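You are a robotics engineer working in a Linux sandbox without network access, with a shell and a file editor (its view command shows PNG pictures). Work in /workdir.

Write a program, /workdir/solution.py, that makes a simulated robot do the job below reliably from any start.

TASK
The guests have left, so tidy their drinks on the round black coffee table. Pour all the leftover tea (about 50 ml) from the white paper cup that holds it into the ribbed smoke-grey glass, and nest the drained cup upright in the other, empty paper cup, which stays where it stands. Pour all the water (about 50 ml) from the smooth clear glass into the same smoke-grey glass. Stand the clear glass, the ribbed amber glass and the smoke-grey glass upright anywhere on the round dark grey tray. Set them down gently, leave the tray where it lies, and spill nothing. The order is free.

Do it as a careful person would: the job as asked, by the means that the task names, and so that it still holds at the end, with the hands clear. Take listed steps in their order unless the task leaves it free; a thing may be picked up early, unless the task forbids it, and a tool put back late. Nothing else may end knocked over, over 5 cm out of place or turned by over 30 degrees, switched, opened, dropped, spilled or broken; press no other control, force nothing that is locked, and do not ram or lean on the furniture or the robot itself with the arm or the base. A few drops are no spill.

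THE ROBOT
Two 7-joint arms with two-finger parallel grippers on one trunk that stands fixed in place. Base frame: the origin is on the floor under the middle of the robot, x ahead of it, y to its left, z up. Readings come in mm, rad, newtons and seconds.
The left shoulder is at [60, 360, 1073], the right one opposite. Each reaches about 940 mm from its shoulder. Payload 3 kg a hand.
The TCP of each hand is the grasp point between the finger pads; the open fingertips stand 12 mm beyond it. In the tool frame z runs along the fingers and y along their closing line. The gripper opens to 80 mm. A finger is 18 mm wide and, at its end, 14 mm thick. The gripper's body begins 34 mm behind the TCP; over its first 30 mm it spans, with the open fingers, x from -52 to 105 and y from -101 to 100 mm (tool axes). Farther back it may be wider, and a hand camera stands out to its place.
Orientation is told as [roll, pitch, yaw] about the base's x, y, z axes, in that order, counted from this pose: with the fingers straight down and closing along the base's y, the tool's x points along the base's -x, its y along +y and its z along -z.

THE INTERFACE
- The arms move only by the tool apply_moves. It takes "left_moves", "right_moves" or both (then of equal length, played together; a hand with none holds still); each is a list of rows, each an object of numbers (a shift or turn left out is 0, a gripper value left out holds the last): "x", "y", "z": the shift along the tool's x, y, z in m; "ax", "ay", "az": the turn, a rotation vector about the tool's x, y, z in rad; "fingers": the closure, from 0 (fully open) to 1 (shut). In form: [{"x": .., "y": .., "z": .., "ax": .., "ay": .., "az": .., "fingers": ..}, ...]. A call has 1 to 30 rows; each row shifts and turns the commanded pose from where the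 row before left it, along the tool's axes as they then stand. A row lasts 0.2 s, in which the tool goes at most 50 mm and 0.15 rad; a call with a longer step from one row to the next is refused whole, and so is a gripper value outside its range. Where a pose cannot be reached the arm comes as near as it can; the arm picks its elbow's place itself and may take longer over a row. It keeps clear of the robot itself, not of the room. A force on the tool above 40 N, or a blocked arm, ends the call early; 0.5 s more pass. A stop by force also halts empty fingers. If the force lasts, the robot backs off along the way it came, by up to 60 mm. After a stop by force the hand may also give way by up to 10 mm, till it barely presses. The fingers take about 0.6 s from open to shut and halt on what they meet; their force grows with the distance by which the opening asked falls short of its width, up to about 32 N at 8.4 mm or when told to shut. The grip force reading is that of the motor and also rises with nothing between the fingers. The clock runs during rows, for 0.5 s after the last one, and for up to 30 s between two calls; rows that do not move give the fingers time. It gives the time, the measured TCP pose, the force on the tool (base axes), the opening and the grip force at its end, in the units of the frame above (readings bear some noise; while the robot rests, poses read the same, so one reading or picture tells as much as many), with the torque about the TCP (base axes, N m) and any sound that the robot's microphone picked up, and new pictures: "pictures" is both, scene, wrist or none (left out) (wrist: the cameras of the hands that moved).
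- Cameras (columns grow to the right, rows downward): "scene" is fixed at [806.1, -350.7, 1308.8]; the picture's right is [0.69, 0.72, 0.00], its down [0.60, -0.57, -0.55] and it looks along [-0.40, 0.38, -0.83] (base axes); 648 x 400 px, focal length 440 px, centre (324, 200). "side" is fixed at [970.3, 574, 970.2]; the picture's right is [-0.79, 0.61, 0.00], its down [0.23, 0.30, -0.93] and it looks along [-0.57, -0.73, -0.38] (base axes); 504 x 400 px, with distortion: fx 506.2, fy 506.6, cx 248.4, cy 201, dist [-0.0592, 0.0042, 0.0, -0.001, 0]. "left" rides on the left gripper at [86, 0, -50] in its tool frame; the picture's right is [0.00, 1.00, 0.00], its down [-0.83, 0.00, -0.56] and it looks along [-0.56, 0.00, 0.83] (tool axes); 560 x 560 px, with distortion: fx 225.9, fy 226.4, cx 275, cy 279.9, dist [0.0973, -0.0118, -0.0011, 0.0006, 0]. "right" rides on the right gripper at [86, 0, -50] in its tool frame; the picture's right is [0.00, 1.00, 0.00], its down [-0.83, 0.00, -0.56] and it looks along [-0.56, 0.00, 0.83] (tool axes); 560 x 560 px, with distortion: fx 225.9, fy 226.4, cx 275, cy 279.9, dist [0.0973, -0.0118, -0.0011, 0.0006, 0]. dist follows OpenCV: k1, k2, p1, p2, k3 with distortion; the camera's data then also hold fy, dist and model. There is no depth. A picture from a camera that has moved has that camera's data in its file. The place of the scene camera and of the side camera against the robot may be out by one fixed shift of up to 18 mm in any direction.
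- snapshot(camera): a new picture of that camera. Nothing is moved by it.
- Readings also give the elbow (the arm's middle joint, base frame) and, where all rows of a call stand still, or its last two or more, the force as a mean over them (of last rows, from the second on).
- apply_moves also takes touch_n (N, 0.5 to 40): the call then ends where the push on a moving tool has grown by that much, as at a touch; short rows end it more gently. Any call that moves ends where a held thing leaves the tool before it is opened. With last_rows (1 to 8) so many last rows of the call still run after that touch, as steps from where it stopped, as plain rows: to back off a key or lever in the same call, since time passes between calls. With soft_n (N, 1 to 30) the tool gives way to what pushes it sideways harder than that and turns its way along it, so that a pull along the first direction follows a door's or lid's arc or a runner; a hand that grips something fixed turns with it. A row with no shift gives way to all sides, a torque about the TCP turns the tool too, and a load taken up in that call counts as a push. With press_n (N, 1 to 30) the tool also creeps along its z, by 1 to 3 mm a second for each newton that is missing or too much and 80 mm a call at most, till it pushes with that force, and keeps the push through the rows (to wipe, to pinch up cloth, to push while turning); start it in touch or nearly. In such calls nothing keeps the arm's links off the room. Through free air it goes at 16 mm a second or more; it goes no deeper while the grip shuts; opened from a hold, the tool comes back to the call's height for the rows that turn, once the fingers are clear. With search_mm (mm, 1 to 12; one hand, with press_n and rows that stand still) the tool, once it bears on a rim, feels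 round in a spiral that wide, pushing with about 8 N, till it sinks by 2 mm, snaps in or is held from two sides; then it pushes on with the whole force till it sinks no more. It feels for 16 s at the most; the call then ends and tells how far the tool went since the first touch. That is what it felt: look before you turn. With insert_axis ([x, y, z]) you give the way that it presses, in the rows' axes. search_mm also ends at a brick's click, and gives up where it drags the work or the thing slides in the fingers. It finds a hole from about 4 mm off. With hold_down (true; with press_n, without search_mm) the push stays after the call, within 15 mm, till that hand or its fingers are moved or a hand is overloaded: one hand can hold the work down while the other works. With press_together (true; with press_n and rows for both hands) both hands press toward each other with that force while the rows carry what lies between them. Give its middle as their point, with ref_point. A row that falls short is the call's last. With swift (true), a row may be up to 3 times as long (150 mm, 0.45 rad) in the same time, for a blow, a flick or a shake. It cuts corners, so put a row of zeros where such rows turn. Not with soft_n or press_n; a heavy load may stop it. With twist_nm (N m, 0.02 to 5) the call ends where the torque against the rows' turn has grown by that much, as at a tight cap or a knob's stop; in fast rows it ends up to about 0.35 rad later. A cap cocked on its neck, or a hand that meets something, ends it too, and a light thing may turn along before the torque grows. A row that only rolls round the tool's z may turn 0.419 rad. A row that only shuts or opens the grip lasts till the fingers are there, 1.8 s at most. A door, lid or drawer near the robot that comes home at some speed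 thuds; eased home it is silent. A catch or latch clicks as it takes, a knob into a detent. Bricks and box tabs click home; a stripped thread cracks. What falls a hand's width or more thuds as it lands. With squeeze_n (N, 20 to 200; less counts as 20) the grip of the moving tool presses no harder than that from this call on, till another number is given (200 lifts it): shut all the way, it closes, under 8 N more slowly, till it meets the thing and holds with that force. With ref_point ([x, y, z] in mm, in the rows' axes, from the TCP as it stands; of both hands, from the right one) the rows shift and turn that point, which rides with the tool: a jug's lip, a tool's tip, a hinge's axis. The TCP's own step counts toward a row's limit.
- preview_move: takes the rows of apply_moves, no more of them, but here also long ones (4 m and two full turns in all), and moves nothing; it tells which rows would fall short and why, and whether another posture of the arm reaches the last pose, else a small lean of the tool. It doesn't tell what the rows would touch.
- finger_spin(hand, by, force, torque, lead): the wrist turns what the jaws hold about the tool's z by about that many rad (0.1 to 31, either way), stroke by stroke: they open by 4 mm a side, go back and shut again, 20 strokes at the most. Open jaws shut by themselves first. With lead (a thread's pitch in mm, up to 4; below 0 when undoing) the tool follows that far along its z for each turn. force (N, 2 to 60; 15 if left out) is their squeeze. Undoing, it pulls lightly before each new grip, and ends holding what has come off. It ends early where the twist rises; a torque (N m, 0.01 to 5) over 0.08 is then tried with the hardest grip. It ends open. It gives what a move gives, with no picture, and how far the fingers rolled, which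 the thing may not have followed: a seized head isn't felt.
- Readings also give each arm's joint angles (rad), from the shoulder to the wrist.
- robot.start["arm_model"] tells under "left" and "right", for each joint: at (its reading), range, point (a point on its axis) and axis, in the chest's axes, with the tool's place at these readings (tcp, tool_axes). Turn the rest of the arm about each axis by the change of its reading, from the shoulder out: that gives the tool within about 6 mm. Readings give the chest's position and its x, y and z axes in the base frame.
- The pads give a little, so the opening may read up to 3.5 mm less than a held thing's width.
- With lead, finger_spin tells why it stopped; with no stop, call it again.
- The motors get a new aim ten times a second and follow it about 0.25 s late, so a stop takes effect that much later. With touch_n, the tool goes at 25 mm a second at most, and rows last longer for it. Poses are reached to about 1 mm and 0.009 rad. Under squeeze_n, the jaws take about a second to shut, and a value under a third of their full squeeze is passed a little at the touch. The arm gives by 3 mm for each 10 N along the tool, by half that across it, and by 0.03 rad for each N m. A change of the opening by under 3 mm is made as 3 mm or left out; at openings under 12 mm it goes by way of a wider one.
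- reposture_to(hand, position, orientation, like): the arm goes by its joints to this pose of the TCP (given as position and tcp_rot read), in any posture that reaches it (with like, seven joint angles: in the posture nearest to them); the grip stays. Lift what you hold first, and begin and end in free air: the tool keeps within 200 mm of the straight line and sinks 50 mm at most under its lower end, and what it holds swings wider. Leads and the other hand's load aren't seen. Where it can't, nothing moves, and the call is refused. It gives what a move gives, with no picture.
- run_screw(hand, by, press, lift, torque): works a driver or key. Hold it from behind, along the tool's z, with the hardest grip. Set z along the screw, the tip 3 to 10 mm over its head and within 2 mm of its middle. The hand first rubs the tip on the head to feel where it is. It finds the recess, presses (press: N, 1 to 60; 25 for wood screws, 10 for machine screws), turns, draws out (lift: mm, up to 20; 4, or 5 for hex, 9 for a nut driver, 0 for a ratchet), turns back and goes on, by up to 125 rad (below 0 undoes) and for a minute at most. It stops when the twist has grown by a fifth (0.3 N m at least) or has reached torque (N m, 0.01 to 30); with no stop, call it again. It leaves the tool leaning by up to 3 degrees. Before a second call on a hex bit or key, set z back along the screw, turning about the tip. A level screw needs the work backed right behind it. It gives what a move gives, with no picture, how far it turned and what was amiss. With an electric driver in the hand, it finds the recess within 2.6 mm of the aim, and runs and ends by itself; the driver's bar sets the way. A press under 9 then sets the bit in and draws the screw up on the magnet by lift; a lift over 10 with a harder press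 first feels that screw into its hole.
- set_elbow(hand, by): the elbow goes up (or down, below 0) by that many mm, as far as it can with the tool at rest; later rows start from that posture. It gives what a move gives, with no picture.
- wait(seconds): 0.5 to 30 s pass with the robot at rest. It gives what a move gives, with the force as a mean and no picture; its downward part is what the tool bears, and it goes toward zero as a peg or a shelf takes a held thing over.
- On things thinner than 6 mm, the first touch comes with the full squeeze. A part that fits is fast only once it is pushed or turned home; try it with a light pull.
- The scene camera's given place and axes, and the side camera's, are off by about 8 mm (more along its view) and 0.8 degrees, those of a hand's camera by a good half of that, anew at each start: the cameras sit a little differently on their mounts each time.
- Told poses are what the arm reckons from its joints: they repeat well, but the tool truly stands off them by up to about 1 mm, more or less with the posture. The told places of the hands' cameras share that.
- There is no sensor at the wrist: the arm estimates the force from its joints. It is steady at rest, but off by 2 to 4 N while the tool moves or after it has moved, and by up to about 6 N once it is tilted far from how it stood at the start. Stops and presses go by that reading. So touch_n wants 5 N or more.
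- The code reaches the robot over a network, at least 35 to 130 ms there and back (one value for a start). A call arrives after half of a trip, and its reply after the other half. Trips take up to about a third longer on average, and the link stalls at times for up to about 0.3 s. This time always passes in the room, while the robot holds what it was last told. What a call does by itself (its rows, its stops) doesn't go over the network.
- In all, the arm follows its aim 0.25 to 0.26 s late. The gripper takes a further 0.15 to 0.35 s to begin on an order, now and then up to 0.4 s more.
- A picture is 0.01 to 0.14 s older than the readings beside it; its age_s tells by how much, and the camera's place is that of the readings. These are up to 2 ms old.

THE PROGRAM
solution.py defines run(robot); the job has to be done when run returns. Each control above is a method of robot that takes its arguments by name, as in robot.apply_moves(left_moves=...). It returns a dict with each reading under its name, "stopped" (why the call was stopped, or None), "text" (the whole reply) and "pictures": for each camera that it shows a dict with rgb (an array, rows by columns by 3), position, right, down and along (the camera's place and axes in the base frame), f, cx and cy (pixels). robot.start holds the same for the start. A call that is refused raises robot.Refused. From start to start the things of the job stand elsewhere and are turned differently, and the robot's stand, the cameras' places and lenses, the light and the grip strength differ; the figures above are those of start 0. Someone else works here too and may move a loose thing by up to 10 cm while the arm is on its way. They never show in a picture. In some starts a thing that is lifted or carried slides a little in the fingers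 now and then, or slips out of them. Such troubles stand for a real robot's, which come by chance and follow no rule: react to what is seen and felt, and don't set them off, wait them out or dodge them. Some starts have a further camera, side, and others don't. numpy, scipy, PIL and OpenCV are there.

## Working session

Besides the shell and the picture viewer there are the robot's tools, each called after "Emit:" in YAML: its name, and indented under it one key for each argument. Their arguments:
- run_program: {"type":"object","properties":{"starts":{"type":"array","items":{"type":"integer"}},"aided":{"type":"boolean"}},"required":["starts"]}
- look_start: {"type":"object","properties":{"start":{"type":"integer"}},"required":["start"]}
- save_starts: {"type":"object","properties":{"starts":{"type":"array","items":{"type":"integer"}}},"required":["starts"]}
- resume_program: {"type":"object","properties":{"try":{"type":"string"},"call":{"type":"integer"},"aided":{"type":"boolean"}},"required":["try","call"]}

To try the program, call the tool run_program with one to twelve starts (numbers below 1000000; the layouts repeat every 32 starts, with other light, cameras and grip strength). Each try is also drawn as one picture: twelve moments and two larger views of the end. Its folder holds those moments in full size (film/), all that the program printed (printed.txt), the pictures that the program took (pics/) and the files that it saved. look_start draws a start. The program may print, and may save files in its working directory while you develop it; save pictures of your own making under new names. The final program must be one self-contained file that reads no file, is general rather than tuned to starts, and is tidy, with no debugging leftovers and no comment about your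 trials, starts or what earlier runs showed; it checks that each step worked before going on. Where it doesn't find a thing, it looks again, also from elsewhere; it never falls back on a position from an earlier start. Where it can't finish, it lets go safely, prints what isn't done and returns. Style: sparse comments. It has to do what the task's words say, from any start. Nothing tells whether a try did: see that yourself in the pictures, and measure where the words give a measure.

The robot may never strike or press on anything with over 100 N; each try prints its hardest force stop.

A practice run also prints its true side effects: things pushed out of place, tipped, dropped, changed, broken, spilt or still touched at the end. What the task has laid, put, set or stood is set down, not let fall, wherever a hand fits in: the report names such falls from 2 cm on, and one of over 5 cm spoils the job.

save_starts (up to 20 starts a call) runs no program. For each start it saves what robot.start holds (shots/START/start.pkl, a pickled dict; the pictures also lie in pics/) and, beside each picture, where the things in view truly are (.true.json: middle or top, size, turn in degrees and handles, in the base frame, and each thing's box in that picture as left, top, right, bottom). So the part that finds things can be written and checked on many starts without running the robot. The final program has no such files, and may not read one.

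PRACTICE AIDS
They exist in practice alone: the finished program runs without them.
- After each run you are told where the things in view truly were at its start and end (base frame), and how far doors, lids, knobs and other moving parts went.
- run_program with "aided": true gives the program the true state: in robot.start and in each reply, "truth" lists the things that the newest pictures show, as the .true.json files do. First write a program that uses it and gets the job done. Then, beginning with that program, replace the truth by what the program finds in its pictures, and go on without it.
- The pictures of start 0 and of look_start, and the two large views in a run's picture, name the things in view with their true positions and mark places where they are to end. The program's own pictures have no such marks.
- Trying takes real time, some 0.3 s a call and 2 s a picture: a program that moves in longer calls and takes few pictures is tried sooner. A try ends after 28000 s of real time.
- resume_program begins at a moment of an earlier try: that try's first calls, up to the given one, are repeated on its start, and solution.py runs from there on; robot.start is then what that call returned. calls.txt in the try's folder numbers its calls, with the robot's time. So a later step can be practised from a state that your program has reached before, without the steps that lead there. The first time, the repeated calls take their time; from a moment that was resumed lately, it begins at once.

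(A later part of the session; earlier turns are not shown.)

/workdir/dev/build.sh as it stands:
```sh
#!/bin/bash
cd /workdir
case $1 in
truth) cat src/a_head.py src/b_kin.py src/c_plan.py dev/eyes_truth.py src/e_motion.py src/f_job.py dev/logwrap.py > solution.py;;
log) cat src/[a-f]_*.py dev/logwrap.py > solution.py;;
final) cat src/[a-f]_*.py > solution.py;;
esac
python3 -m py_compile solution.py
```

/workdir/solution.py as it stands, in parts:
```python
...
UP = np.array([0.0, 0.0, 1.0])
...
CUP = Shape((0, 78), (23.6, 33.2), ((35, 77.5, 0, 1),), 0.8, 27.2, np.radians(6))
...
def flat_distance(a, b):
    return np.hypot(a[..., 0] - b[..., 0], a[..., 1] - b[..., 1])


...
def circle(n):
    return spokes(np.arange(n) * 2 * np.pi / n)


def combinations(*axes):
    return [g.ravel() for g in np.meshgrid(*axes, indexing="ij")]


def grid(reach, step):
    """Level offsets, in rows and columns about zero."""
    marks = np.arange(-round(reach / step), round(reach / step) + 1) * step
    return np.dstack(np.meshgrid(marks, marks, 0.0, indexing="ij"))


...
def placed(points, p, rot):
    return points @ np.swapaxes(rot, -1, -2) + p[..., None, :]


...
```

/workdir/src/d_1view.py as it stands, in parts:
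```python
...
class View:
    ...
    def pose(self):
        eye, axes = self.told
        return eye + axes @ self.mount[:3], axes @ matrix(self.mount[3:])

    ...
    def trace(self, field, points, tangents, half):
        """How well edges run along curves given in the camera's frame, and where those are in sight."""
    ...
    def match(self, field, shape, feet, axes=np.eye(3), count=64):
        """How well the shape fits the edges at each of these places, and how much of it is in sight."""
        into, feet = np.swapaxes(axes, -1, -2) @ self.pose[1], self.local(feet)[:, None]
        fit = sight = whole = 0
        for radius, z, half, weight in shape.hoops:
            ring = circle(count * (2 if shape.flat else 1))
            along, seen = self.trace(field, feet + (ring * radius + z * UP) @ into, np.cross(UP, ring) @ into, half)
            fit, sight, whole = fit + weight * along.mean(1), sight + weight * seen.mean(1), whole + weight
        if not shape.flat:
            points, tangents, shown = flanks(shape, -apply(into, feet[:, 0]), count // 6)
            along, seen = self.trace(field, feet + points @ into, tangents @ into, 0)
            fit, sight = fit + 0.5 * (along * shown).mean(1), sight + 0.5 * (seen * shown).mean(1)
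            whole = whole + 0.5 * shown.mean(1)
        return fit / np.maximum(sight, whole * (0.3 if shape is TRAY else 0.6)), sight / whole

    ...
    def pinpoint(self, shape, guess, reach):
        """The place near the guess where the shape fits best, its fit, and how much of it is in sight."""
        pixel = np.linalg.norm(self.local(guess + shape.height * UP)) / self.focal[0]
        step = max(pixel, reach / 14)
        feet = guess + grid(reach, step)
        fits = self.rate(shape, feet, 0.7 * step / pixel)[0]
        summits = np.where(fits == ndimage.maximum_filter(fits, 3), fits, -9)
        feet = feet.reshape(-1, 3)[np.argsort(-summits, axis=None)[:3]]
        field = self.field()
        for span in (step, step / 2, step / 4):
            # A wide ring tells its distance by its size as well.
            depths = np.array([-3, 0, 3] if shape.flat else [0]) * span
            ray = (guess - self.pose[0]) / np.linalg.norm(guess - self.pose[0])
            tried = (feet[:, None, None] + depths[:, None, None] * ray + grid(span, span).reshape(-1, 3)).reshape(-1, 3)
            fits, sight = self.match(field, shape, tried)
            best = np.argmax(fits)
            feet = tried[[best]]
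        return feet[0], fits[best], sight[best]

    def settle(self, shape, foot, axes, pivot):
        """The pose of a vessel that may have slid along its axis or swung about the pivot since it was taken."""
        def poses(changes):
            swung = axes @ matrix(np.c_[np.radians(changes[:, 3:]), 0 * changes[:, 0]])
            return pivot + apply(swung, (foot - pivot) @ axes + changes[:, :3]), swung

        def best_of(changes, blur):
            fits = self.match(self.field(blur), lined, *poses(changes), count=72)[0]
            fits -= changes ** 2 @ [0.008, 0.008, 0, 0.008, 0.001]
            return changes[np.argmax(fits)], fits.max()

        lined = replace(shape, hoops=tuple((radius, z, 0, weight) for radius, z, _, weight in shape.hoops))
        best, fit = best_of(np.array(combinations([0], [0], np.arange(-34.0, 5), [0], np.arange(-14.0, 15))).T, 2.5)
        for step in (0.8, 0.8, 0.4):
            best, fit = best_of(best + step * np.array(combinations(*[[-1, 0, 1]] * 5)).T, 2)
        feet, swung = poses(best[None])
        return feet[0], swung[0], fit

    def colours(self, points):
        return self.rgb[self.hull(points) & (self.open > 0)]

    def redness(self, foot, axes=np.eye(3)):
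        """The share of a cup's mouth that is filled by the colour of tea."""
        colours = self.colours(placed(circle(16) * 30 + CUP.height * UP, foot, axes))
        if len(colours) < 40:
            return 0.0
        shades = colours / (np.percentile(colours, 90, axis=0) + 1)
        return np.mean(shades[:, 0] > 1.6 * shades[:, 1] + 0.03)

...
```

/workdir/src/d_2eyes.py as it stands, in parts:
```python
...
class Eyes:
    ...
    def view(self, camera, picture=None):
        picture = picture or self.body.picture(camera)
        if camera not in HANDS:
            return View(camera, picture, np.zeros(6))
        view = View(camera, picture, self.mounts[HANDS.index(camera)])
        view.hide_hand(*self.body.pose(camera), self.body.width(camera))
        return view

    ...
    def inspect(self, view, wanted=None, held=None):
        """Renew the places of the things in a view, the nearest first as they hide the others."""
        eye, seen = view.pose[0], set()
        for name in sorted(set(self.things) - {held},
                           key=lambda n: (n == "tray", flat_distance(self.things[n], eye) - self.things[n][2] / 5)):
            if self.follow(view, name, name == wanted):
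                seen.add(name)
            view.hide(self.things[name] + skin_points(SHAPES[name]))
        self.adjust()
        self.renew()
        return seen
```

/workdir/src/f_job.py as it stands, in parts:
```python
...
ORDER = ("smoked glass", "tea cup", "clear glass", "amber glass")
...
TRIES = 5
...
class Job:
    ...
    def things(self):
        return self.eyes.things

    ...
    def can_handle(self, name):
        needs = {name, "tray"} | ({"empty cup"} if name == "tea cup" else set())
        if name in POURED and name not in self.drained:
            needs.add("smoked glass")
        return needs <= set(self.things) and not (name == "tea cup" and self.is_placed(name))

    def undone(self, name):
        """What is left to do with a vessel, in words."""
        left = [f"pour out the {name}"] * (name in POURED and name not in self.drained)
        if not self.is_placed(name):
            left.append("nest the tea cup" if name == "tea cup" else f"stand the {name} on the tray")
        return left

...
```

```bash
cd /workdir; cat src/e_motion.py src/f_job.py
```

```text
# ---------------------------------------------------------------- motion

class Setback(Exception):
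    """A step did not go as planned; the job looks around and tries again."""


def paced(p, rot, step, spin):
    """Poses, one for each row, that ease in and out along a run of poses."""
    turns = rotvec(rot[:-1].transpose(0, 2, 1) @ rot[1:])
    spans = np.maximum(np.linalg.norm(np.diff(p, axis=0), axis=1) / step,
                       np.linalg.norm(turns, axis=1) / spin) + 1e-6
    marks = np.r_[0, np.cumsum(spans)]
    count = int(np.ceil(marks[-1] + (1.5 if marks[-1] > 2 else 0.5)))
    pace = np.minimum(1, np.minimum(np.arange(count), np.arange(count)[::-1]) * 0.4 + 0.4)
    s = np.interp(np.cumsum(pace) / pace.sum() * marks[-1], marks, np.arange(len(marks)))
    i = np.minimum(s.astype(int), len(turns) - 1)
    share = (s - i)[:, None]
    return p[i] + share * (p[i + 1] - p[i]), rot[i] @ matrix(share * turns[i])


def rows_along(p, rot):
    back = rot[:-1].transpose(0, 2, 1)
    steps = np.hstack([apply(back, np.diff(p, axis=0)) / 1000, rotvec(back @ rot[1:])])
    return [dict(zip(("x", "y", "z", "ax", "ay", "az"), map(float, step))) for step in steps]


class Body:
    """The robot's controls, with the commanded poses kept track of."""

    def __init__(self, robot):
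        self.robot = robot
        self.state = robot.start
        self.arms = {hand: Arm(robot.start, hand) for hand in HANDS}
        self.aim = {hand: tool_pose(robot.start, hand) for hand in HANDS}

    def pose(self, hand):
        return tool_pose(self.state, hand)

    def joints(self, hand):
        return np.array(self.state[hand + "_joint angles"])

    def width(self, hand):
        return self.state[hand + "_gripper_width"]

    def from_aim(self, hand, p, rot):
        return (np.vstack([self.aim[hand][0], np.reshape(p, (-1, 3))]),
                np.vstack([self.aim[hand][1][None], np.reshape(rot, (-1, 3, 3))]))

    def move(self, hand, p, rot, step=42.0, spin=0.135, opening=None, pause=0, **options):
        """Go through the poses; returns why the robot stopped early, if it did."""
        p, rot = self.from_aim(hand, *paced(*self.from_aim(hand, p, rot), step, spin))
        rows = rows_along(p, rot) + [{"x": 0.0} for _ in range(pause)]
        if opening is not None:
            rows[0]["fingers"] = 1 - opening / 80
        for part in np.array_split(np.arange(len(rows)), -(-len(rows) // 30)):
            self.state = self.robot.apply_moves(**{hand + "_moves": [rows[i] for i in part]}, **options)
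            if self.state["stopped"]:
                self.aim[hand] = self.pose(hand)
                return self.state["stopped"]
        now, now_rot = self.pose(hand)
        drift = rotvec(now_rot @ rot[-1].T)
        if np.linalg.norm(now - p[-1]) > 6 or np.linalg.norm(drift) > 0.05:
            self.aim[hand] = now, now_rot
            return "the arm fell short"
        self.aim[hand] = p[-1] + 0.3 * (now - p[-1]), matrix(0.3 * drift) @ rot[-1]
        return None

    def go(self, hand, p, rot, **options):
        stopped = self.move(hand, p, rot, **options)
        if stopped:
            raise Setback(stopped)

    def shift(self, hand, offset, **options):
        return self.move(hand, self.aim[hand][0] + offset, self.aim[hand][1], **options)

    def fingers(self, hand, opening, **options):
        self.state = self.robot.apply_moves(**{hand + "_moves": [{"fingers": 1 - opening / 80}]}, **options)
        if self.state["stopped"]:
            self.aim[hand] = self.pose(hand)

    def can_follow(self, hand, p, rot):
        rows = rows_along(*self.from_aim(hand, p, rot))
        try:
            return "fall short" not in self.robot.preview_move(**{hand + "_moves": rows})["text"]
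        except self.robot.Refused:
            return False

    def repose(self, hand, p, rot, q):
        """Take up a posture in free air; False where the robot can't."""
        rpy = Rotation.from_matrix(rot @ FINGERS_DOWN).as_euler("xyz")
        try:
            self.state = self.robot.reposture_to(hand=hand, position=p.tolist(),
                                                 orientation=rpy.tolist(), like=q.tolist())
        except self.robot.Refused:
            return False
        arrived = not self.state["stopped"] and np.linalg.norm(self.pose(hand)[0] - p) < 6
        self.aim[hand] = (p, rot) if arrived else self.pose(hand)
        return arrived

    def picture(self, camera):
        return self.robot.snapshot(camera=camera)["pictures"][camera]


# ---------------------------------------------------------------- the job

# The smoked glass goes first, so that it never has to be carried full.
ORDER = ("smoked glass", "tea cup", "clear glass", "amber glass")
POURED = ("tea cup", "clear glass")
TRIES = 5
CLEAR_OF_TABLE = TABLE_Z + 265
CAMERA_IN_TOOL = np.array([86.0, 0.0, -50.0])
# Heading off the arm's line, lean, and the camera's distance back from and height over the table.
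SURVEY_VIEWS = ((0.0, -0.35, 30, 450), (0.95, -0.1, 190, 370), (0.0, 0.15, 300, 350), (-0.95, -0.1, 190, 370))
FURTHER_VIEWS = ((-1.5, -0.1, 170, 380), (-0.5, -0.35, -40, 400), (0.5, -0.35, -40, 400), (1.5, -0.1, 170, 380))
TRAY_SPOTS = np.vstack([circle(16) * 92, circle(8) * 50, [0, 0, 0]]) + TRAY_FLOOR * UP


def other_hand(hand):
    return HANDS[1 - HANDS.index(hand)]


def room_at(spots, name, things):
    """The gap that a vessel would have to the other vessels at each of the spots."""
    gaps = [flat_distance(spots, foot) - SHAPES[other].rim - SHAPES[name].rim
            for other, foot in things.items() if other not in (name, "tray")]
    return np.min(gaps + [np.full(len(spots), 99.0)], axis=0)


@dataclass
class Held:
    hand: str
    name: str
    origin: np.ndarray
    taken: Grip
    grip: Grip

    @property
    def slide(self):
        return max(self.grip.p[2] - self.taken.p[2], 0)

    @property
    def at_fingertips(self):
        return SHAPES[self.name].height - self.grip.p[2] < 6


class Job:
    def __init__(self, robot):
        self.robot = robot
        self.body = Body(robot)
        self.eyes = Eyes(self.body)
        self.parked = set()
        self.surveyed = set()
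        self.drained = set()
        self.planned = {}
        self.tries = dict.fromkeys(ORDER, 0)
        self.held = None

    @property
    def things(self):
        return self.eyes.things

    # -- moving the empty hands

    def rise(self, hand, height=CLEAR_OF_TABLE):
        lack = height - self.body.aim[hand][0][2]
        if lack > 10:
            self.body.shift(hand, lack * UP, step=25)

    def take_posture(self, hand, p, rot, costs):
        """Go to the cheapest of these poses that the arm can take."""
        arm = self.body.arms[hand]
        index, swivel = combinations(np.arange(len(p)), SWIVELS)
        q, reached = arm.solve(p[index], rot[index], swivel)
        gap = np.minimum(gap_to_fixtures(placed(np.vstack([PALM, CAMERA_BOX]), p[index], rot[index])),
                         gap_to_fixtures(arm.balls(q)[0][:, :7], 60.0))
        cost = costs[index] + np.abs(swivel) + 2 * shortfall(arm.slack(q), 0.3)
        cost[~reached | (gap < 15) | (q[:, 3] < 0.7) | (arm.slack(q) < 0.05)] = np.inf
        self.rise(hand)
        self.parked.discard(hand)
        return any(np.isfinite(cost[i]) and self.body.repose(hand, p[index[i]], rot[index[i]], q[i])
                   for i in np.argsort(cost)[:5])

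    def park(self, hand):
        """Out of the other arm's way and of the scene camera's sight."""
        if hand in self.parked:
            return
        arm, table = self.body.arms[hand], self.eyes.table
        heading, reach = combinations(arm.side * np.radians([10, 30, 50, 70]), [370, 470])
        p = at_height(arm.shoulder + reach[:, None] * spokes(heading), 980)
        sight = np.linspace(self.robot.start["pictures"]["scene"]["position"], table, 20)
        gap = np.linalg.norm((p + 120 * UP)[:, None] - sight, axis=2).min(1)
        costs = 6 * shortfall(gap, 380) + 6 * shortfall(flat_distance(p, table), 650)
        if self.take_posture(hand, p, tool_turn(heading, 0), costs):
            self.parked.add(hand)

    # -- looking

    def find_table(self):
        pictures = self.robot.start["pictures"]
        views = [self.eyes.view(camera, picture) for camera, picture in pictures.items()]
        if not self.eyes.find_table(views):
            for hand in HANDS:
                self.park(hand)
            self.eyes.find_table(views + [self.eyes.view(camera) for camera in pictures])

    def look_around(self, hand, stations):
        self.park(other_hand(hand))
        table, views = self.eyes.table, []
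        toward = bearing(table - self.body.arms[hand].shoulder)
        pull, extra, lift = combinations(np.arange(-100, 301, 50.0), [0, 0.25], [0, 70])
        for swing, lean, back, height in stations:
            rot = tool_turn(toward + swing + 0 * pull, lean + extra)
            p = (table - back * spokes(toward + swing) - pull[:, None] * spokes(toward)
                 + (height + lift)[:, None] * UP - rot @ CAMERA_IN_TOOL)
            if self.take_posture(hand, p, rot, np.abs(pull) / 60 + 3 * extra + lift / 50):
                views.append(self.eyes.view(hand))
        self.surveyed.add(hand)
        return views

    def survey(self, hand=None):
        """Find everything anew, from more and more sides while something is missing."""
        hand = hand or min(HANDS, key=lambda h: flat_distance(self.body.arms[h].shoulder, self.eyes.table))
        views = []
        for hand, stations in ((hand, SURVEY_VIEWS), (hand, FURTHER_VIEWS), (other_hand(hand), SURVEY_VIEWS)):
            views += self.look_around(hand, stations)
            if len(views) >= 3 and self.eyes.find_all(views):
                break
            if "tray" not in self.things:
                self.eyes.find_table(views + [self.eyes.view("scene")])
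        if self.eyes.tea_in_cup:
            self.drained.discard("tea cup")

    def look(self, hand, wanted=None):
        """Renew the places of the things in view, and how a held one sits in the fingers."""
        view, held = self.eyes.view(hand), self.held
        if held:
            shape, (p, rot) = SHAPES[held.name], self.body.pose(hand)
            foot, axes, fit = view.settle(shape, *held.taken.vessel_frame(p, rot), p)
            grip = Grip((p - foot) @ axes, axes.T @ rot)
            # A rib can pass for the rim, so a ribbed glass is only believed where it has slid farther than that.
            if fit > 0.3 and (shape is not RIBBED or grip.p[2] - held.taken.p[2] > 19):
                held.grip = grip
            view.hide(placed(skin_points(shape) * [1.1, 1.1, 1], *held.grip.vessel_frame(p, rot)))
        seen = self.eyes.inspect(view, wanted, held and held.name)
        if wanted and wanted not in seen:
            raise Setback(f"the {wanted} is not where it was")

    def check_plan(self):
        for name, foot in self.planned.items():
            if name not in self.things or flat_distance(foot, self.things[name]) > 10:
                raise Setback(f"the {name} has moved")

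    def aimed_at(self, hand, name, path):
        """The path, shifted by as much as the thing is now seen off its planned place."""
        self.look(hand, name)
        self.check_plan()
        return path + np.r_[self.things[name][:2] - self.planned[name][:2], 0, 0, 0]

    # -- choosing how to do a step

    def tray_spots(self, name, things):
        """Free spots on the tray and their costs; the smoked glass wants one that is handy for pouring."""
        spots = things["tray"] + TRAY_SPOTS
        room = room_at(spots, name, things)
        costs = 0.4 * (np.linalg.norm(TRAY_SPOTS, axis=1) < 80) + shortfall(room, 60)
        for source in self.to_pour() if name == "smoked glass" else ():
            visits = [source] + ["empty cup"] * (source == "tea cup")
            costs += np.min([np.maximum(flat_distance(spots, arm.shoulder) - 560, 0) / 50
                             + sum(max(flat_distance(things[n], arm.shoulder) - 690, 0) / 15 for n in visits)
                             for arm in self.body.arms.values()], axis=0)
        return spots[room > 18], costs[room > 18]

    def to_pour(self):
        return [name for name in POURED if name not in self.drained and self.can_handle(name)]

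    def onward(self, plans, things, spots=None):
        """Extend plans for a vessel in the grip to the end of its handling."""
        name = plans.name
        if name in self.to_pour():
            plans = plan_pour(plans, things)
            plans = plans.best_of_each_lean(3, np.c_[plans.pose[:, 3], plans.grip.lean].round(1))
        if name == "tea cup":
            return plan_nest(plans, things)
        spots, costs = self.tray_spots(name, things) if spots is None else (spots, 0.0)
        return plan_stand(plans.best(2 if len(spots) > 1 else 18), things, spots, costs)

    def options(self, name, things, spots=None):
        """Whole plans for a vessel, the best first."""
        found = []
        for hand, arm in self.body.arms.items():
            plans = self.onward(plan_pick(arm, name, things).best_of_each_lean(8), things, spots)
            plans.cost += 0 if hand in self.surveyed else 0.8
            plans = plans.best(3, plans.parts["posture"].round(1))
            found += [plans[[i]] for i in range(len(plans))]
        return sorted(found, key=lambda plan: plan.cost[0])

    def options_for_receiver(self):
        """Plans that stand the smoked glass where the drinks can be poured into it."""
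        name, things = "smoked glass", self.things
        spots, costs = self.tray_spots(name, things)
        rated = []
        while np.isfinite(costs).any() and sum(total < 40 for total, _ in rated) < 2:
            i = np.argmin(costs)
            spot, total = spots[i], costs[i]
            costs[flat_distance(spots, spot) < 50] = np.inf
            plans = self.options(name, things, spot[None])
            if plans:
                for source in self.to_pour():
                    later = self.options(source, {**things, name: spot})
                    total += later[0].cost[0] if later else 40
                rated.append((total + plans[0].cost[0], plans))
        return min(rated, key=lambda r: r[0])[1] if rated else []

    def start_in_hand(self):
        """Lift the held vessel over everything, look, and begin a plan from there."""
        held, body = self.held, self.body
        self.rise(held.hand, OVER_ALL + held.grip.p[2] + 40)
        self.look(held.hand)
        self.planned = dict(self.things)
        pose = held.grip.vessel_pose(*body.aim[held.hand])
        return Plans(body.arms[held.hand], held.name, held.grip[None], upright(pose[:3], pose[3:4]),
                     body.joints(held.hand)[None], np.zeros(1))

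    # -- handling

    def approach(self, options):
        """Go above the vessel for the first plan that the robot can follow."""
        for plan in options:
            hand, grip = plan.arm.hand, plan.grip[0]
            if hand not in self.surveyed:
                self.survey(hand)
                self.check_plan()
            self.park(other_hand(hand))
            self.rise(hand)
            self.parked.discard(hand)
            p, rot = grip.tool_poses(plan.parts["reach"][0, 0])
            route = np.vstack([path[0, ::-4][::-1] for part, path in plan.parts.items() if part != "posture"])
            if (self.body.repose(hand, at_height(p, max(p[2], CLEAR_OF_TABLE)), rot, plan.parts["posture"][0])
                    and self.body.can_follow(hand, *grip.tool_poses(route))):
                return plan
        raise Setback("there is no free way to do it")

    def take(self, plan):
        body, hand, name, grip = self.body, plan.arm.hand, plan.name, plan.grip[0]
        place = plan.parts["reach"][0, -1]
        for height in (HOVER, SHAPES[name].height - grip.p[2] + 27):
            pose = self.aimed_at(hand, name, place)
            body.go(hand, *grip.tool_poses(at_height(pose, pose[2] + height)), step=30, opening=OPENING)
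        pose = self.aimed_at(hand, name, place)
        body.go(hand, *grip.tool_poses(pose), step=6, touch_n=9)
        body.fingers(hand, 0, squeeze_n=20 if SHAPES[name] is CUP else 200)
        self.held = Held(hand, name, pose[:3], grip, grip)
        self.check_hold()

    def check_hold(self):
        held = self.held
        if not 1.8 < self.body.width(held.hand) < 10:
            self.let_go()
            raise Setback(f"the {held.name} is not between the fingers")

    def let_go(self):
        hand, self.held = self.held.hand, None
        self.body.fingers(hand, 24)
        self.body.shift(hand, HOVER * UP, step=25)

    def carry(self, path, **options):
        stopped = self.body.move(self.held.hand, *self.held.grip.tool_poses(path), **options)
        self.check_hold()
        if stopped:
            raise Setback(stopped)

    def lift(self, plan):
        """Up to the height of the carry; a vessel that slides far is set down again, to be taken anew."""
        held = self.held
        here = held.grip.vessel_pose(*self.body.aim[held.hand])
        self.carry(at_height(here, plan.parts["bring" if "pour" in plan.parts else "carry"][0, 3, 2]), step=22)
        self.look(held.hand)
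        if held.at_fingertips and self.tries[held.name] < TRIES - 1:
            self.set_down(here)
            self.let_go()
            raise Setback(f"the {held.name} has slid in the fingers")

    def travel(self, path):
        self.check_plan()
        self.carry(path[3:15], step=30)
        if path[14, 2] > path[-1, 2] + 5:
            self.look(self.held.hand)
            self.check_plan()
            self.carry(path[15:], step=22)

    def pour(self, plan):
        held = self.held
        self.travel(plan.parts["bring"][0])
        path = self.aimed_at(held.hand, "smoked glass", plan.parts["pour"][0])
        dry = 6 if held.name == "tea cup" else 7
        self.carry(path[0], step=25)
        try:
            self.carry(path[1:dry], step=30, spin=0.1)
            self.carry(path[dry:], step=15, spin=0.05, pause=2)
            # The vessel may have swung in the fingers: see its true tilt and make up what is lacking.
            self.look(held.hand)
            self.carry(path[-1], step=15, spin=0.05, pause=4)
            self.drained.add(held.name)
        finally:
            if self.held:
                tilt = held.grip.vessel_pose(*self.body.aim[held.hand])[4]
                self.carry(path[:max(1, np.searchsorted(path[:, 4], tilt - 0.03))][::-1], step=30)

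    def set_down(self, pose, leeway=24):
        """Lower the vessel until something bears it; a touch that comes early has to come twice."""
        body, hand, slide = self.body, self.held.hand, self.held.slide
        p, rot = self.held.grip.tool_poses(pose)
        height = np.inf
        for end, step in [(22, 5)] + 3 * [(-14 - slide, 2)]:
            touched = body.move(hand, p + end * UP, rot, step=step, touch_n=5.5)
            self.check_hold()
            before, height = height, body.pose(hand)[0][2] - p[2]
            if touched and (height < 4 - slide or before - height < 3):
                if height > leeway:
                    raise Setback(f"something is in the way of the {self.held.name}")
                return
        raise Setback(f"nothing bears the {self.held.name}")

    def put(self, plan, **options):
        hand, name, lower = self.held.hand, self.held.name, plan.parts["lower"][0]
        self.travel(plan.parts["carry"][0])
        if "over" in plan.parts:
            lower = self.aimed_at(hand, "empty cup", lower)
            self.carry(lower[0], step=25)
            self.carry(at_height(lower[-1], TABLE_Z + CUP.height + 16), step=20)
        self.look(hand)
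        self.check_plan()
        self.set_down(lower[-1], **options)
        self.let_go()
        self.eyes.expect(name, lower[-1, :3])
        self.look(hand, name)

    def handle(self, name):
        """One try at all that is left to do with a vessel."""
        self.planned = dict(self.things)
        options = [] if name == "smoked glass" else self.options(name, self.things)
        if not options and name in ("smoked glass", *self.to_pour()):
            options = self.options_for_receiver()
        plan = self.approach(options)
        self.take(plan)
        self.lift(plan)
        for tries_left in (2, 1, 0):
            try:
                if "pour" in plan.parts:
                    self.pour(plan)
                return self.put(plan)
            except Setback as setback:
                if not (tries_left and self.held):
                    raise
                print(f"{plan.name}: {setback}; planning anew")
                plan = self.onward(self.start_in_hand(), self.things).best(1)
                if not len(plan):
                    raise

    def put_back(self):
        """Stand the held vessel at a free place, as near as may be to where it was taken."""
        name, origin, table = self.held.name, self.held.origin, self.eyes.table
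        start = self.start_in_hand()
        spots = table + grid(200, 40).reshape(-1, 3)
        spots = grounded(self.things, np.vstack([origin, spots[flat_distance(spots, table) < TABLE.rim - 50]]))
        plans = plan_stand(start, self.things, spots, flat_distance(spots, origin) / 20)
        if not len(plans):
            raise Setback(f"there is no place for the {name}")
        self.put(plans.best(1), leeway=34)

    # -- the whole

    def is_placed(self, name):
        if name not in self.things:
            return False
        if name == "tea cup":
            return is_raised(self.things[name])
        return "tray" in self.things and flat_distance(self.things[name], self.things["tray"]) < TRAY_INNER - 22

    def can_handle(self, name):
        needs = {name, "tray"} | ({"empty cup"} if name == "tea cup" else set())
        if name in POURED and name not in self.drained:
            needs.add("smoked glass")
        return needs <= set(self.things) and not (name == "tea cup" and self.is_placed(name))

    def undone(self, name):
        """What is left to do with a vessel, in words."""
        left = [f"pour out the {name}"] * (name in POURED and name not in self.drained)
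        if not self.is_placed(name):
            left.append("nest the tea cup" if name == "tea cup" else f"stand the {name} on the tray")
        return left

    def recover(self):
        for _ in range(3):
            if self.held:
                try:
                    self.put_back()
                except (Setback, self.robot.Refused) as setback:
                    print(f"putting back: {setback}")
        if not self.held:
            self.survey()

    def do(self):
        self.find_table()
        self.survey()
        checked = True
        while not self.held:
            due = [name for name in ORDER if self.undone(name) and self.can_handle(name) and self.tries[name] < TRIES]
            if not due and checked:
                for hand in HANDS:
                    self.park(hand)
                return
            if not due:
                self.survey()
                checked = True
                continue
            # What fails again and again waits until the others have made room.
            name = min(due, key=lambda n: self.tries[n] // 3)
            self.tries[name] += 1
            try:
                self.handle(name)
                checked = False
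            except (Setback, self.robot.Refused) as setback:
                print(f"{name}: {setback}")
                self.recover()
                checked = True


def run(robot):
    job = Job(robot)
    job.do()
    left = [step for name in ORDER for step in job.undone(name)]
    print("Not done: " + "; ".join(left) if left else "All done.")
    if job.held:
        print(f"The {job.held.name} is still in the {job.held.hand} hand: there was no safe place for it.")
```

```bash
cd /workdir; cp -r src src_bak3; for f in src/*.py; do echo "$f: $(tail -c 3 $f | xxd -p)"; done; cat dev/logwrap.py; cat src/[a-f]_*.py > /tmp/final.py; python3 - <<'E'
import ast,re,collections
s=open('/tmp/final.py').read()
t=ast.parse(s)
names=collections.Counter(re.findall(r'[A-Za-z_][A-Za-z_0-9]*',s))
for n in ast.walk(t):
    if isinstance(n,(ast.FunctionDef,ast.ClassDef)) and names[n.name]<2: print('unused def',n.name)
    if isinstance(n,ast.FunctionDef):
        used={x.id for x in ast.walk(n) if isinstance(x,ast.Name) and isinstance(x.ctx,ast.Load)}
        for a in n.args.args:
            if a.arg not in used and a.arg!='self': print('unused arg',n.name,a.arg)
        for x in ast.walk(n):
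            if isinstance(x,ast.Name) and isinstance(x.ctx,ast.Store) and x.id not in used and x.id!='_': print('unused local',n.name,x.id)
for n in t.body:
    if isinstance(n,ast.Assign):
        for x in n.targets:
            if isinstance(x,ast.Name) and names[x.id]<2: print('unused const',x.id)
print([ (i+1,len(l)) for i,l in enumerate(s.split('\n')) if len(l)>115])
E
grep -n "redness\|is_raised" /tmp/final.py
```

```text
src/a_head.py: 
src/b_kin.py: 
src/c_plan.py: 
src/d_1view.py: 
src/d_2eyes.py: 
src/e_motion.py: 
src/f_job.py: 

import time, pickle
class Logged:
    def __init__(s,r):
        s._r=r; s.start=r.start; s.Refused=r.Refused; s.log=[('start',{},r.start)]; s.n=0
    def __getattr__(s,name):
        def call(**k):
            s.n+=1
            try: r=getattr(s._r,name)(**k)
            except s.Refused as e:
                print('  [%d] REFUSED'%s.n,name,str(e)[:150]); raise
            s.log.append((name,k,r))
            if r.get('stopped') and 'as much as was asked' not in r['stopped']: print('  [%d] stopped:'%s.n,r['stopped'][:110])
            if name=='preview_move' and 'fall short' in r['text']: print('  [%d]'%s.n,r['text'][:200])
            if r.get('heard'): print('  [%d] heard'%s.n,r['heard'])
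            return r
        return call
_take,_down,_all,_let=Job.take,Job.set_down,Eyes.find_all,Job.let_go
def take(s,plan):
    s.note='%s %s c%.0f l%.0f'%(plan.name[:3],plan.arm.hand[0],plan.cost[0],np.degrees(plan.grip.lean[0])); _take(s,plan); s.note+=' w%.1f'%s.body.width(plan.arm.hand)
def set_down(s,pose,**k):
    h=s.held
    try: _down(s,pose,**k)
    finally: print(s.note,'down %.1f'%(s.body.pose(h.hand)[0][2]-h.grip.tool_poses(pose)[0][2]),'slid %.0f swung %.0f'%(h.grip.p[2]-h.taken.p[2],np.degrees(np.linalg.norm(rotvec(h.grip.rot@h.taken.rot.T)))))
def find_all(s,views):
    ok=_all(s,views)
    if not ok: print('  survey of',len(views),'lacks',set(SHAPES)-set(s.things))
    return ok
Job.take,Job.set_down,Eyes.find_all=take,set_down,find_all
_run=run
def run(robot):
    L=Logged(robot); t=time.time()
    try: _run(L)
    finally:
        pickle.dump(L.log,open('log.pkl','wb')); print('real',round(time.time()-t),'cpu',round(time.process_time()))
unused def __len__
[(576, 116), (604, 120), (622, 116), (858, 116), (1372, 118)]
631:    def redness(self, foot, axes=np.eye(3)):
675:def is_raised(foot):
803:        nested = bool(feet) and is_raised(feet[0])
804:        tea = [max(view.redness(foot) for view in views) > TEA_SHARE for foot in feet[:2 - nested]]
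837:        unclear = is_raised(foot) or way[2] < 0.3 * distance
1341:            return is_raised(self.things[name])bash: xxd: command not found
bash: xxd: command not found
bash: xxd: command not found
bash: xxd: command not found
bash: xxd: command not found
bash: xxd: command not found
bash: xxd: command not found
```

```bash
cd /workdir; python3 - <<'E'
import re
def sub(f,a,b):
    s=open(f).read(); assert s.count(a)==1,(f,a,s.count(a)); open(f,'w').write(s.replace(a,b))
v='src/d_1view.py'
sub(v,"def redness(self, foot, axes=np.eye(3)):","def redness(self, foot):")
sub(v,"self.colours(placed(circle(16) * 30 + CUP.height * UP, foot, axes))","self.colours(foot + circle(16) * 30 + CUP.height * UP)")
sub(v,"""            along, seen = self.trace(field, feet + (ring * radius + z * UP) @ into, np.cross(UP, ring) @ into, half)
""","""            points, tangents = ring * radius + z * UP, np.cross(UP, ring)
            along, seen = self.trace(field, feet + points @ into, tangents @ into, half)
""")
sub(v,"""            tried = (feet[:, None, None] + depths[:, None, None] * ray + grid(span, span).reshape(-1, 3)).reshape(-1, 3)
""","""            offsets = (depths[:, None, None] * ray + grid(span, span).reshape(-1, 3)).reshape(-1, 3)
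            tried = (feet[:, None] + offsets).reshape(-1, 3)
""")
sub(v,"""        best, fit = best_of(np.array(combinations([0], [0], np.arange(-34.0, 5), [0], np.arange(-14.0, 15))).T, 2.5)
""","""        slides, swings = np.arange(-34.0, 5), np.arange(-14.0, 15)
        best, fit = best_of(np.array(combinations([0], [0], slides, [0], swings)).T, 2.5)
""")
sub('src/d_2eyes.py',"""        eye, seen = view.pose[0], set()
        for name in sorted(set(self.things) - {held},
                           key=lambda n: (n == "tray", flat_distance(self.things[n], eye) - self.things[n][2] / 5)):
""","""        eye, seen = view.pose[0], set()
        depths = {name: flat_distance(foot, eye) - foot[2] / 5 for name, foot in self.things.items()}
        for name in sorted(set(self.things) - {held}, key=lambda n: (n == "tray", depths[n])):
""")
sub('src/f_job.py',"""            due = [name for name in ORDER if self.undone(name) and self.can_handle(name) and self.tries[name] < TRIES]
""","""            due = [name for name in ORDER
                   if self.undone(name) and self.can_handle(name) and self.tries[name] < TRIES]
""")
import glob
fs=sorted(glob.glob('src/[a-f]_*.py'))
for f in fs:
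    s=open(f).read().strip('\n')+'\n'
    if f!=fs[-1]: s+='\n\n'
    open(f,'w').write(s)
E
dev/build.sh final; grep -n -B3 -A2 '^# -----' solution.py; awk 'length>115' solution.py | wc -l; dev/build.sh log
```

```text
122-    return np.array(reply[hand + "_position"], float), rpy @ FINGERS_DOWN
123-
124-
125:# ---------------------------------------------------------------- kinematics
126-
127-class Arm:
--
224-    return np.clip(1 - value / ample, 0, None) ** 2
225-
226-
227:# ---------------------------------------------------------------- collisions
228-
229-PALM = np.array([(x, y, z) for x, z in ((21, -34), (0, -34), (-21, -34), (32, -60), (-32, -60))
--
281-    return np.where(gap < least, np.inf, 4 * shortfall(gap - least, ample - least))
282-
283-
284:# ---------------------------------------------------------------- planning
285-#
286-# A path is a run of vessel poses (foot x, y, z, heading, tilt toward the heading).
--
487-    return plans.extended("leave", leave, things, holding=False, spared=spared)
488-
489-
490:# ---------------------------------------------------------------- pictures
491-
492-def flanks(shape, eyes, count):
--
645-        return np.median(colours[:, 2] / (colours[:, :2].mean(1) + 3)) if len(colours) > 200 else np.nan
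646-
647-
648:# ---------------------------------------------------------------- keeping track of things
649-
650-CUPS = ("tea cup", "empty cup")
--
869-        return seen
870-
871-
872:# ---------------------------------------------------------------- motion
873-
874-class Setback(Exception):
--
972-        return self.robot.snapshot(camera=camera)["pictures"][camera]
973-
974-
975:# ---------------------------------------------------------------- the job
976-
977-# The smoked glass goes first, so that it never has to be carried full.
0
```

Emit:
run_program:
  starts: [188,189,190,191,192,193,194,195,196,197,198,199]

```text
start 188: the program ran to its end; ended at 205 s after 117 calls; force stops 0; side effects: none; picture: runs/030_start188/film.png
truly, at the start (base frame, mm): used paper cup middle [370.0, 207.0, 464.0], turned 180.0 degrees; used smoked glass middle [490.0, 244.0, 486.0], turned 180.0 degrees; used paper cup middle [340.0, 114.0, 464.0], turned 180.0 degrees; used clear glass middle [600.0, 249.0, 484.0], turned 180.0 degrees; round tray middle [550.0, 7.0, 437.0], turned 180.0 degrees; used amber glass middle [710.0, 179.0, 486.0], turned 180.0 degrees
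truly, at the end (base frame, mm): used paper cup middle [340.0, 115.0, 493.0], turned -127.0 degrees; used smoked glass middle [486.0, 75.0, 490.0], turned 132.0 degrees; used paper cup middle [340.0, 115.0, 464.0], turned -179.0 degrees; used clear glass middle [484.0, -61.0, 488.0], turned -81.0 degrees; round tray middle [550.0, 7.0, 437.0], turned 180.0 degrees; used amber glass middle [634.0, 40.0, 490.0], turned 148.0 degrees
smo l c0 l0 w4.2 down 5.8 slid 0 swung 0
tea l c1 l0 w4.8 down -1.1 slid 0 swung 1
cle l c3 l14 w4.5 down 0.2 slid -1 swung 1
amb l c0 l0 w2.9 down 5.8 slid 0 swung 0
All done.
real 532 cpu 27

start 189: the program ran to its end; ended at 199 s after 115 calls; force stops 0; side effects: none; picture: runs/030_start189/film.png
truly, at the start (base frame, mm): used paper cup middle [370.0, 10.0, 464.0], turned -180.0 degrees; used smoked glass middle [490.0, 47.0, 486.0], turned -180.0 degrees; used paper cup middle [340.0, -82.0, 464.0], turned -180.0 degrees; used clear glass middle [586.0, 33.0, 484.0], turned 88.0 degrees; round tray middle [550.0, -190.0, 437.0], turned -180.0 degrees; used amber glass middle [710.0, -18.0, 486.0], turned -180.0 degrees
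truly, at the end (base frame, mm): used paper cup middle [342.0, -82.0, 493.0], turned 56.0 degrees; used smoked glass middle [514.0, -105.0, 490.0], turned 154.0 degrees; used paper cup middle [342.0, -82.0, 464.0], turned -178.0 degrees; used clear glass middle [615.0, -254.0, 488.0], turned 162.0 degrees; round tray middle [550.0, -190.0, 437.0], turned -180.0 degrees; used amber glass middle [635.0, -151.0, 490.0], turned -87.0 degrees
smo r c0 l0 w3.0 down -0.1 slid 0 swung 0
tea r c1 l0 w4.4 down -1.2 slid 1 swung 1
cle r c3 l14 w4.8 down 2.4 slid -1 swung 1
amb r c2 l0 w4.8 down -0.3 slid 0 swung 0
All done.
real 531 cpu 31

start 190: the program ran to its end; ended at 222 s after 127 calls; force stops 0; side effects: none; picture: runs/030_start190/film.png
truly, at the start (base frame, mm): used paper cup middle [498.0, 148.0, 464.0], turned 135.0 degrees; used smoked glass middle [610.0, 89.0, 486.0], turned 135.0 degrees; used paper cup middle [412.0, 104.0, 464.0], turned 135.0 degrees; used clear glass middle [691.0, 15.0, 484.0], turned 135.0 degrees; round tray middle [484.0, -121.0, 437.0], turned 135.0 degrees; used amber glass middle [719.0, -112.0, 486.0], turned 135.0 degrees
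truly, at the end (base frame, mm): used paper cup middle [414.0, 102.0, 494.0], turned -139.0 degrees; used smoked glass middle [400.0, -83.0, 490.0], turned -165.0 degrees; used paper cup middle [414.0, 103.0, 464.0], turned 133.0 degrees; used clear glass middle [570.0, -86.0, 488.0], turned 151.0 degrees; round tray middle [484.0, -121.0, 437.0], turned 135.0 degrees; used amber glass middle [483.0, -211.0, 490.0], turned -155.0 degrees
smo r c0 l0 w2.8 down -0.3 slid 0 swung 0
tea l c2 l0 w4.7 down 0.8 slid 1 swung 3
cle l c4 l14 w4.7 down 1.3 slid 3 swung 12
amb r c1 l0 w4.7 down 1.8 slid 0 swung 0
All done.
real 546 cpu 34

start 191: the program ran to its end; ended at 210 s after 117 calls; force stops 0; side effects: none; picture: runs/030_start191/film.png
truly, at the start (base frame, mm): used paper cup middle [370.0, -25.0, 464.0], turned 180.0 degrees; used smoked glass middle [490.0, 12.0, 486.0], turned 180.0 degrees; used paper cup middle [340.0, -118.0, 464.0], turned 180.0 degrees; used clear glass middle [600.0, 17.0, 484.0], turned 180.0 degrees; round tray middle [550.0, -225.0, 437.0], turned 180.0 degrees; used amber glass middle [710.0, -53.0, 486.0], turned 180.0 degrees
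truly, at the end (base frame, mm): used paper cup middle [340.0, -118.0, 493.0], turned 57.0 degrees; used smoked glass middle [552.0, -133.0, 490.0], turned 152.0 degrees; used paper cup middle [340.0, -118.0, 464.0], turned 179.0 degrees; used clear glass middle [633.0, -260.0, 488.0], turned -77.0 degrees; round tray middle [550.0, -225.0, 437.0], turned 180.0 degrees; used amber glass middle [486.0, -287.0, 490.0], turned -151.0 degrees
smo r c0 l0 w4.5 down -0.4 slid 0 swung 0
tea r c1 l0 w4.3 down -0.7 slid 0 swung 1
cle r c3 l14 w4.2 down 1.9 slid -1 swung 2
amb r c1 l0 w3.8 down -1.0 slid 0 swung 0
All done.
real 548 cpu 28

start 192: the program ran to its end; ended at 218 s after 125 calls; force stops 0; side effects: none; picture: runs/030_start192/film.png
truly, at the start (base frame, mm): used paper cup middle [503.0, 144.0, 464.0], turned 135.0 degrees; used smoked glass middle [604.0, 106.0, 486.0], turned -127.0 degrees; used paper cup middle [416.0, 99.0, 464.0], turned 135.0 degrees; used clear glass middle [695.0, 11.0, 484.0], turned 135.0 degrees; round tray middle [488.0, -125.0, 437.0], turned 135.0 degrees; used amber glass middle [724.0, -116.0, 486.0], turned 135.0 degrees
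truly, at the end (base frame, mm): used paper cup middle [419.0, 99.0, 493.0], turned -123.0 degrees; used smoked glass middle [423.0, -58.0, 490.0], turned -66.0 degrees; used paper cup middle [419.0, 99.0, 464.0], turned 134.0 degrees; used clear glass middle [451.0, -211.0, 488.0], turned -37.0 degrees; round tray middle [488.0, -125.0, 437.0], turned 135.0 degrees; used amber glass middle [574.0, -87.0, 490.0], turned -165.0 degrees
smo r c0 l0 w3.9 down -0.7 slid 0 swung 0
tea l c2 l0 w4.6 down -0.4 slid 1 swung 2
cle r c4 l14 w5.0 down 0.0 slid 1 swung 3
amb r c0 l0 w4.0 down -0.2 slid 0 swung 0
All done.
real 532 cpu 33

start 193: the program ran to its end; ended at 219 s after 127 calls; force stops 0; side effects: none; picture: runs/030_start193/film.png
truly, at the start (base frame, mm): used paper cup middle [475.0, -130.0, 464.0], turned -90.0 degrees; used smoked glass middle [438.0, -10.0, 486.0], turned -90.0 degrees; used paper cup middle [567.0, -160.0, 464.0], turned -90.0 degrees; used clear glass middle [432.0, 100.0, 484.0], turned -90.0 degrees; round tray middle [675.0, 50.0, 437.0], turned -90.0 degrees; used amber glass middle [503.0, 210.0, 486.0], turned -90.0 degrees
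truly, at the end (base frame, mm): used paper cup middle [568.0, -160.0, 494.0], turned -100.0 degrees; used smoked glass middle [582.0, 48.0, 490.0], turned -59.0 degrees; used paper cup middle [568.0, -160.0, 464.0], turned -90.0 degrees; used clear glass middle [676.0, 144.0, 488.0], turned -170.0 degrees; round tray middle [675.0, 50.0, 437.0], turned -90.0 degrees; used amber glass middle [676.0, -42.0, 490.0], turned -121.0 degrees
smo l c0 l0 w4.9 down -1.2 slid 0 swung 0
tea l c4 l14 w4.9 down 0.8 slid -0 swung 1
cle l c3 l14 w4.9 down 1.9 slid -2 swung 1
amb r c2 l0 w4.2 down -1.1 slid 0 swung 0
All done.
real 575 cpu 30

start 194: the program ran to its end; ended at 206 s after 117 calls; force stops 0; side effects: none; picture: runs/030_start194/film.png
truly, at the start (base frame, mm): used paper cup middle [370.0, -42.0, 464.0], turned -180.0 degrees; used smoked glass middle [490.0, -5.0, 486.0], turned -180.0 degrees; used paper cup middle [340.0, -134.0, 464.0], turned -180.0 degrees; used clear glass middle [600.0, 1.0, 484.0], turned -180.0 degrees; round tray middle [550.0, -242.0, 437.0], turned -180.0 degrees; used amber glass middle [710.0, -70.0, 486.0], turned -180.0 degrees
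truly, at the end (base frame, mm): used paper cup middle [341.0, -136.0, 493.0], turned 54.0 degrees; used smoked glass middle [548.0, -152.0, 490.0], turned 147.0 degrees; used paper cup middle [341.0, -136.0, 464.0], turned 179.0 degrees; used clear glass middle [636.0, -277.0, 488.0], turned -81.0 degrees; round tray middle [550.0, -242.0, 437.0], turned -180.0 degrees; used amber glass middle [485.0, -309.0, 490.0], turned 118.0 degrees
smo r c0 l0 w4.6 down -0.6 slid 0 swung 0
tea r c1 l0 w4.2 down -1.4 slid 1 swung 1
cle r c3 l14 w4.6 down 1.5 slid -1 swung 1
amb r c1 l0 w4.8 down -0.4 slid 0 swung 0
All done.
real 518 cpu 29

start 195: the program ran to its end; ended at 203 s after 115 calls; force stops 0; side effects: none; picture: runs/030_start195/film.png
truly, at the start (base frame, mm): used paper cup middle [344.0, 57.0, 464.0], turned -180.0 degrees; used smoked glass middle [464.0, 94.0, 486.0], turned -180.0 degrees; used paper cup middle [314.0, -35.0, 464.0], turned -180.0 degrees; used clear glass middle [574.0, 100.0, 484.0], turned -180.0 degrees; round tray middle [524.0, -143.0, 437.0], turned -180.0 degrees; used amber glass middle [684.0, 29.0, 486.0], turned -180.0 degrees
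truly, at the end (base frame, mm): used paper cup middle [314.0, -35.0, 494.0], turned -146.0 degrees; used smoked glass middle [458.0, -79.0, 490.0], turned 135.0 degrees; used paper cup middle [314.0, -35.0, 464.0], turned -180.0 degrees; used clear glass middle [563.0, -233.0, 488.0], turned -74.0 degrees; round tray middle [524.0, -143.0, 437.0], turned 180.0 degrees; used amber glass middle [612.0, -106.0, 490.0], turned 180.0 degrees
smo r c0 l0 w3.5 down -0.3 slid 0 swung 0
tea r c4 l14 w4.6 down -0.0 slid 0 swung 1
cle r c3 l14 w4.4 down -0.2 slid 3 swung 4
amb r c1 l0 w4.6 down -0.7 slid 0 swung 0
All done.
real 510 cpu 31

start 196: the program ran to its end; ended at 195 s after 115 calls; force stops 0; side effects: none; picture: runs/030_start196/film.png
truly, at the start (base frame, mm): used paper cup middle [370.0, 289.0, 464.0], turned 180.0 degrees; used smoked glass middle [490.0, 326.0, 486.0], turned 180.0 degrees; used paper cup middle [340.0, 196.0, 464.0], turned 180.0 degrees; used clear glass middle [600.0, 331.0, 484.0], turned 180.0 degrees; round tray middle [550.0, 89.0, 437.0], turned 180.0 degrees; used amber glass middle [710.0, 261.0, 486.0], turned 180.0 degrees
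truly, at the end (base frame, mm): used paper cup middle [341.0, 196.0, 494.0], turned 66.0 degrees; used smoked glass middle [514.0, 176.0, 490.0], turned 151.0 degrees; used paper cup middle [341.0, 196.0, 464.0], turned 180.0 degrees; used clear glass middle [514.0, 4.0, 488.0], turned -108.0 degrees; round tray middle [550.0, 89.0, 437.0], turned 180.0 degrees; used amber glass middle [642.0, 88.0, 490.0], turned 118.0 degrees
smo l c0 l0 w4.5 down -0.3 slid 0 swung 0
tea l c2 l0 w4.5 down 0.2 slid 1 swung 1
cle l c3 l14 w4.8 down 0.9 slid -0 swung 1
amb l c0 l0 w3.0 down -0.7 slid 0 swung 0
All done.
real 493 cpu 25

start 197: the program ran to its end; ended at 239 s after 141 calls; force stops 0; side effects: none; picture: runs/030_start197/film.png
truly, at the start (base frame, mm): used paper cup middle [357.0, 157.0, 464.0], turned 180.0 degrees; used smoked glass middle [477.0, 194.0, 486.0], turned 180.0 degrees; used paper cup middle [327.0, 64.0, 464.0], turned 180.0 degrees; used clear glass middle [599.0, 174.0, 484.0], turned 92.0 degrees; round tray middle [537.0, -43.0, 437.0], turned 180.0 degrees; used amber glass middle [697.0, 129.0, 486.0], turned 180.0 degrees
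truly, at the end (base frame, mm): used paper cup middle [329.0, 65.0, 493.0], turned 58.0 degrees; used smoked glass middle [502.0, 43.0, 490.0], turned 150.0 degrees; used paper cup middle [329.0, 65.0, 464.0], turned -179.0 degrees; used clear glass middle [473.0, -109.0, 488.0], turned 139.0 degrees; round tray middle [537.0, -43.0, 437.0], turned 180.0 degrees; used amber glass middle [628.0, -45.0, 490.0], turned 118.0 degrees
smo l c0 l0 w4.8 down -0.5 slid 0 swung 0
tea l c3 l27 w5.2 down -2.1 slid 2 swung 5
cle l c3 l14 w4.6 down -0.7 slid 5 swung 13
amb l c0 l0 w3.1 down 12.6 slid 27 swung 6
amber glass: the amber glass has slid in the fingers
amb l c0 l0 w2.9 down -0.4 slid 0 swung 0
All done.
real 642 cpu 38

start 198: the program ran to its end; ended at 231 s after 127 calls; force stops 0; side effects: none; picture: runs/030_start198/film.png
truly, at the start (base frame, mm): used paper cup middle [383.0, 107.0, 464.0], turned -180.0 degrees; used smoked glass middle [503.0, 144.0, 486.0], turned -180.0 degrees; used paper cup middle [353.0, 15.0, 464.0], turned -180.0 degrees; used clear glass middle [613.0, 150.0, 484.0], turned -180.0 degrees; round tray middle [563.0, -93.0, 437.0], turned -180.0 degrees; used amber glass middle [723.0, 79.0, 486.0], turned -180.0 degrees
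truly, at the end (base frame, mm): used paper cup middle [352.0, 15.0, 493.0], turned 82.0 degrees; used smoked glass middle [475.0, -96.0, 490.0], turned 119.0 degrees; used paper cup middle [352.0, 15.0, 464.0], turned -180.0 degrees; used clear glass middle [599.0, -10.0, 488.0], turned -117.0 degrees; round tray middle [563.0, -93.0, 437.0], turned 180.0 degrees; used amber glass middle [600.0, -131.0, 490.0], turned 149.0 degrees
smo r c0 l0 w4.0 down -0.3 slid 0 swung 0
tea r c1 l0 w4.0 down -0.5 slid 0 swung 1
cle l c4 l14 w5.0 down 1.5 slid -2 swung 1
amb l c2 l0 w4.7 down 0.2 slid 0 swung 0
All done.
real 605 cpu 35

start 199: the program ran to its end; ended at 200 s after 115 calls; force stops 0; side effects: none; picture: runs/030_start199/film.png
truly, at the start (base frame, mm): used paper cup middle [370.0, -10.0, 464.0], turned -180.0 degrees; used smoked glass middle [490.0, 27.0, 486.0], turned -180.0 degrees; used paper cup middle [340.0, -102.0, 464.0], turned -180.0 degrees; used clear glass middle [598.0, 9.0, 484.0], turned 5.0 degrees; round tray middle [550.0, -210.0, 437.0], turned -180.0 degrees; used amber glass middle [710.0, -38.0, 486.0], turned -180.0 degrees
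truly, at the end (base frame, mm): used paper cup middle [340.0, -103.0, 493.0], turned 57.0 degrees; used smoked glass middle [517.0, -126.0, 490.0], turned 151.0 degrees; used paper cup middle [340.0, -103.0, 464.0], turned 180.0 degrees; used clear glass middle [585.0, -294.0, 488.0], turned 78.0 degrees; round tray middle [550.0, -210.0, 437.0], turned -180.0 degrees; used amber glass middle [637.0, -173.0, 490.0], turned -180.0 degrees
smo r c0 l0 w4.4 down -0.6 slid 0 swung 0
tea r c1 l0 w4.4 down -1.0 slid 1 swung 1
cle r c3 l14 w4.4 down 1.4 slid -1 swung 1
amb r c1 l0 w4.4 down -0.8 slid 0 swung 0
All done.
real 513 cpu 29
```

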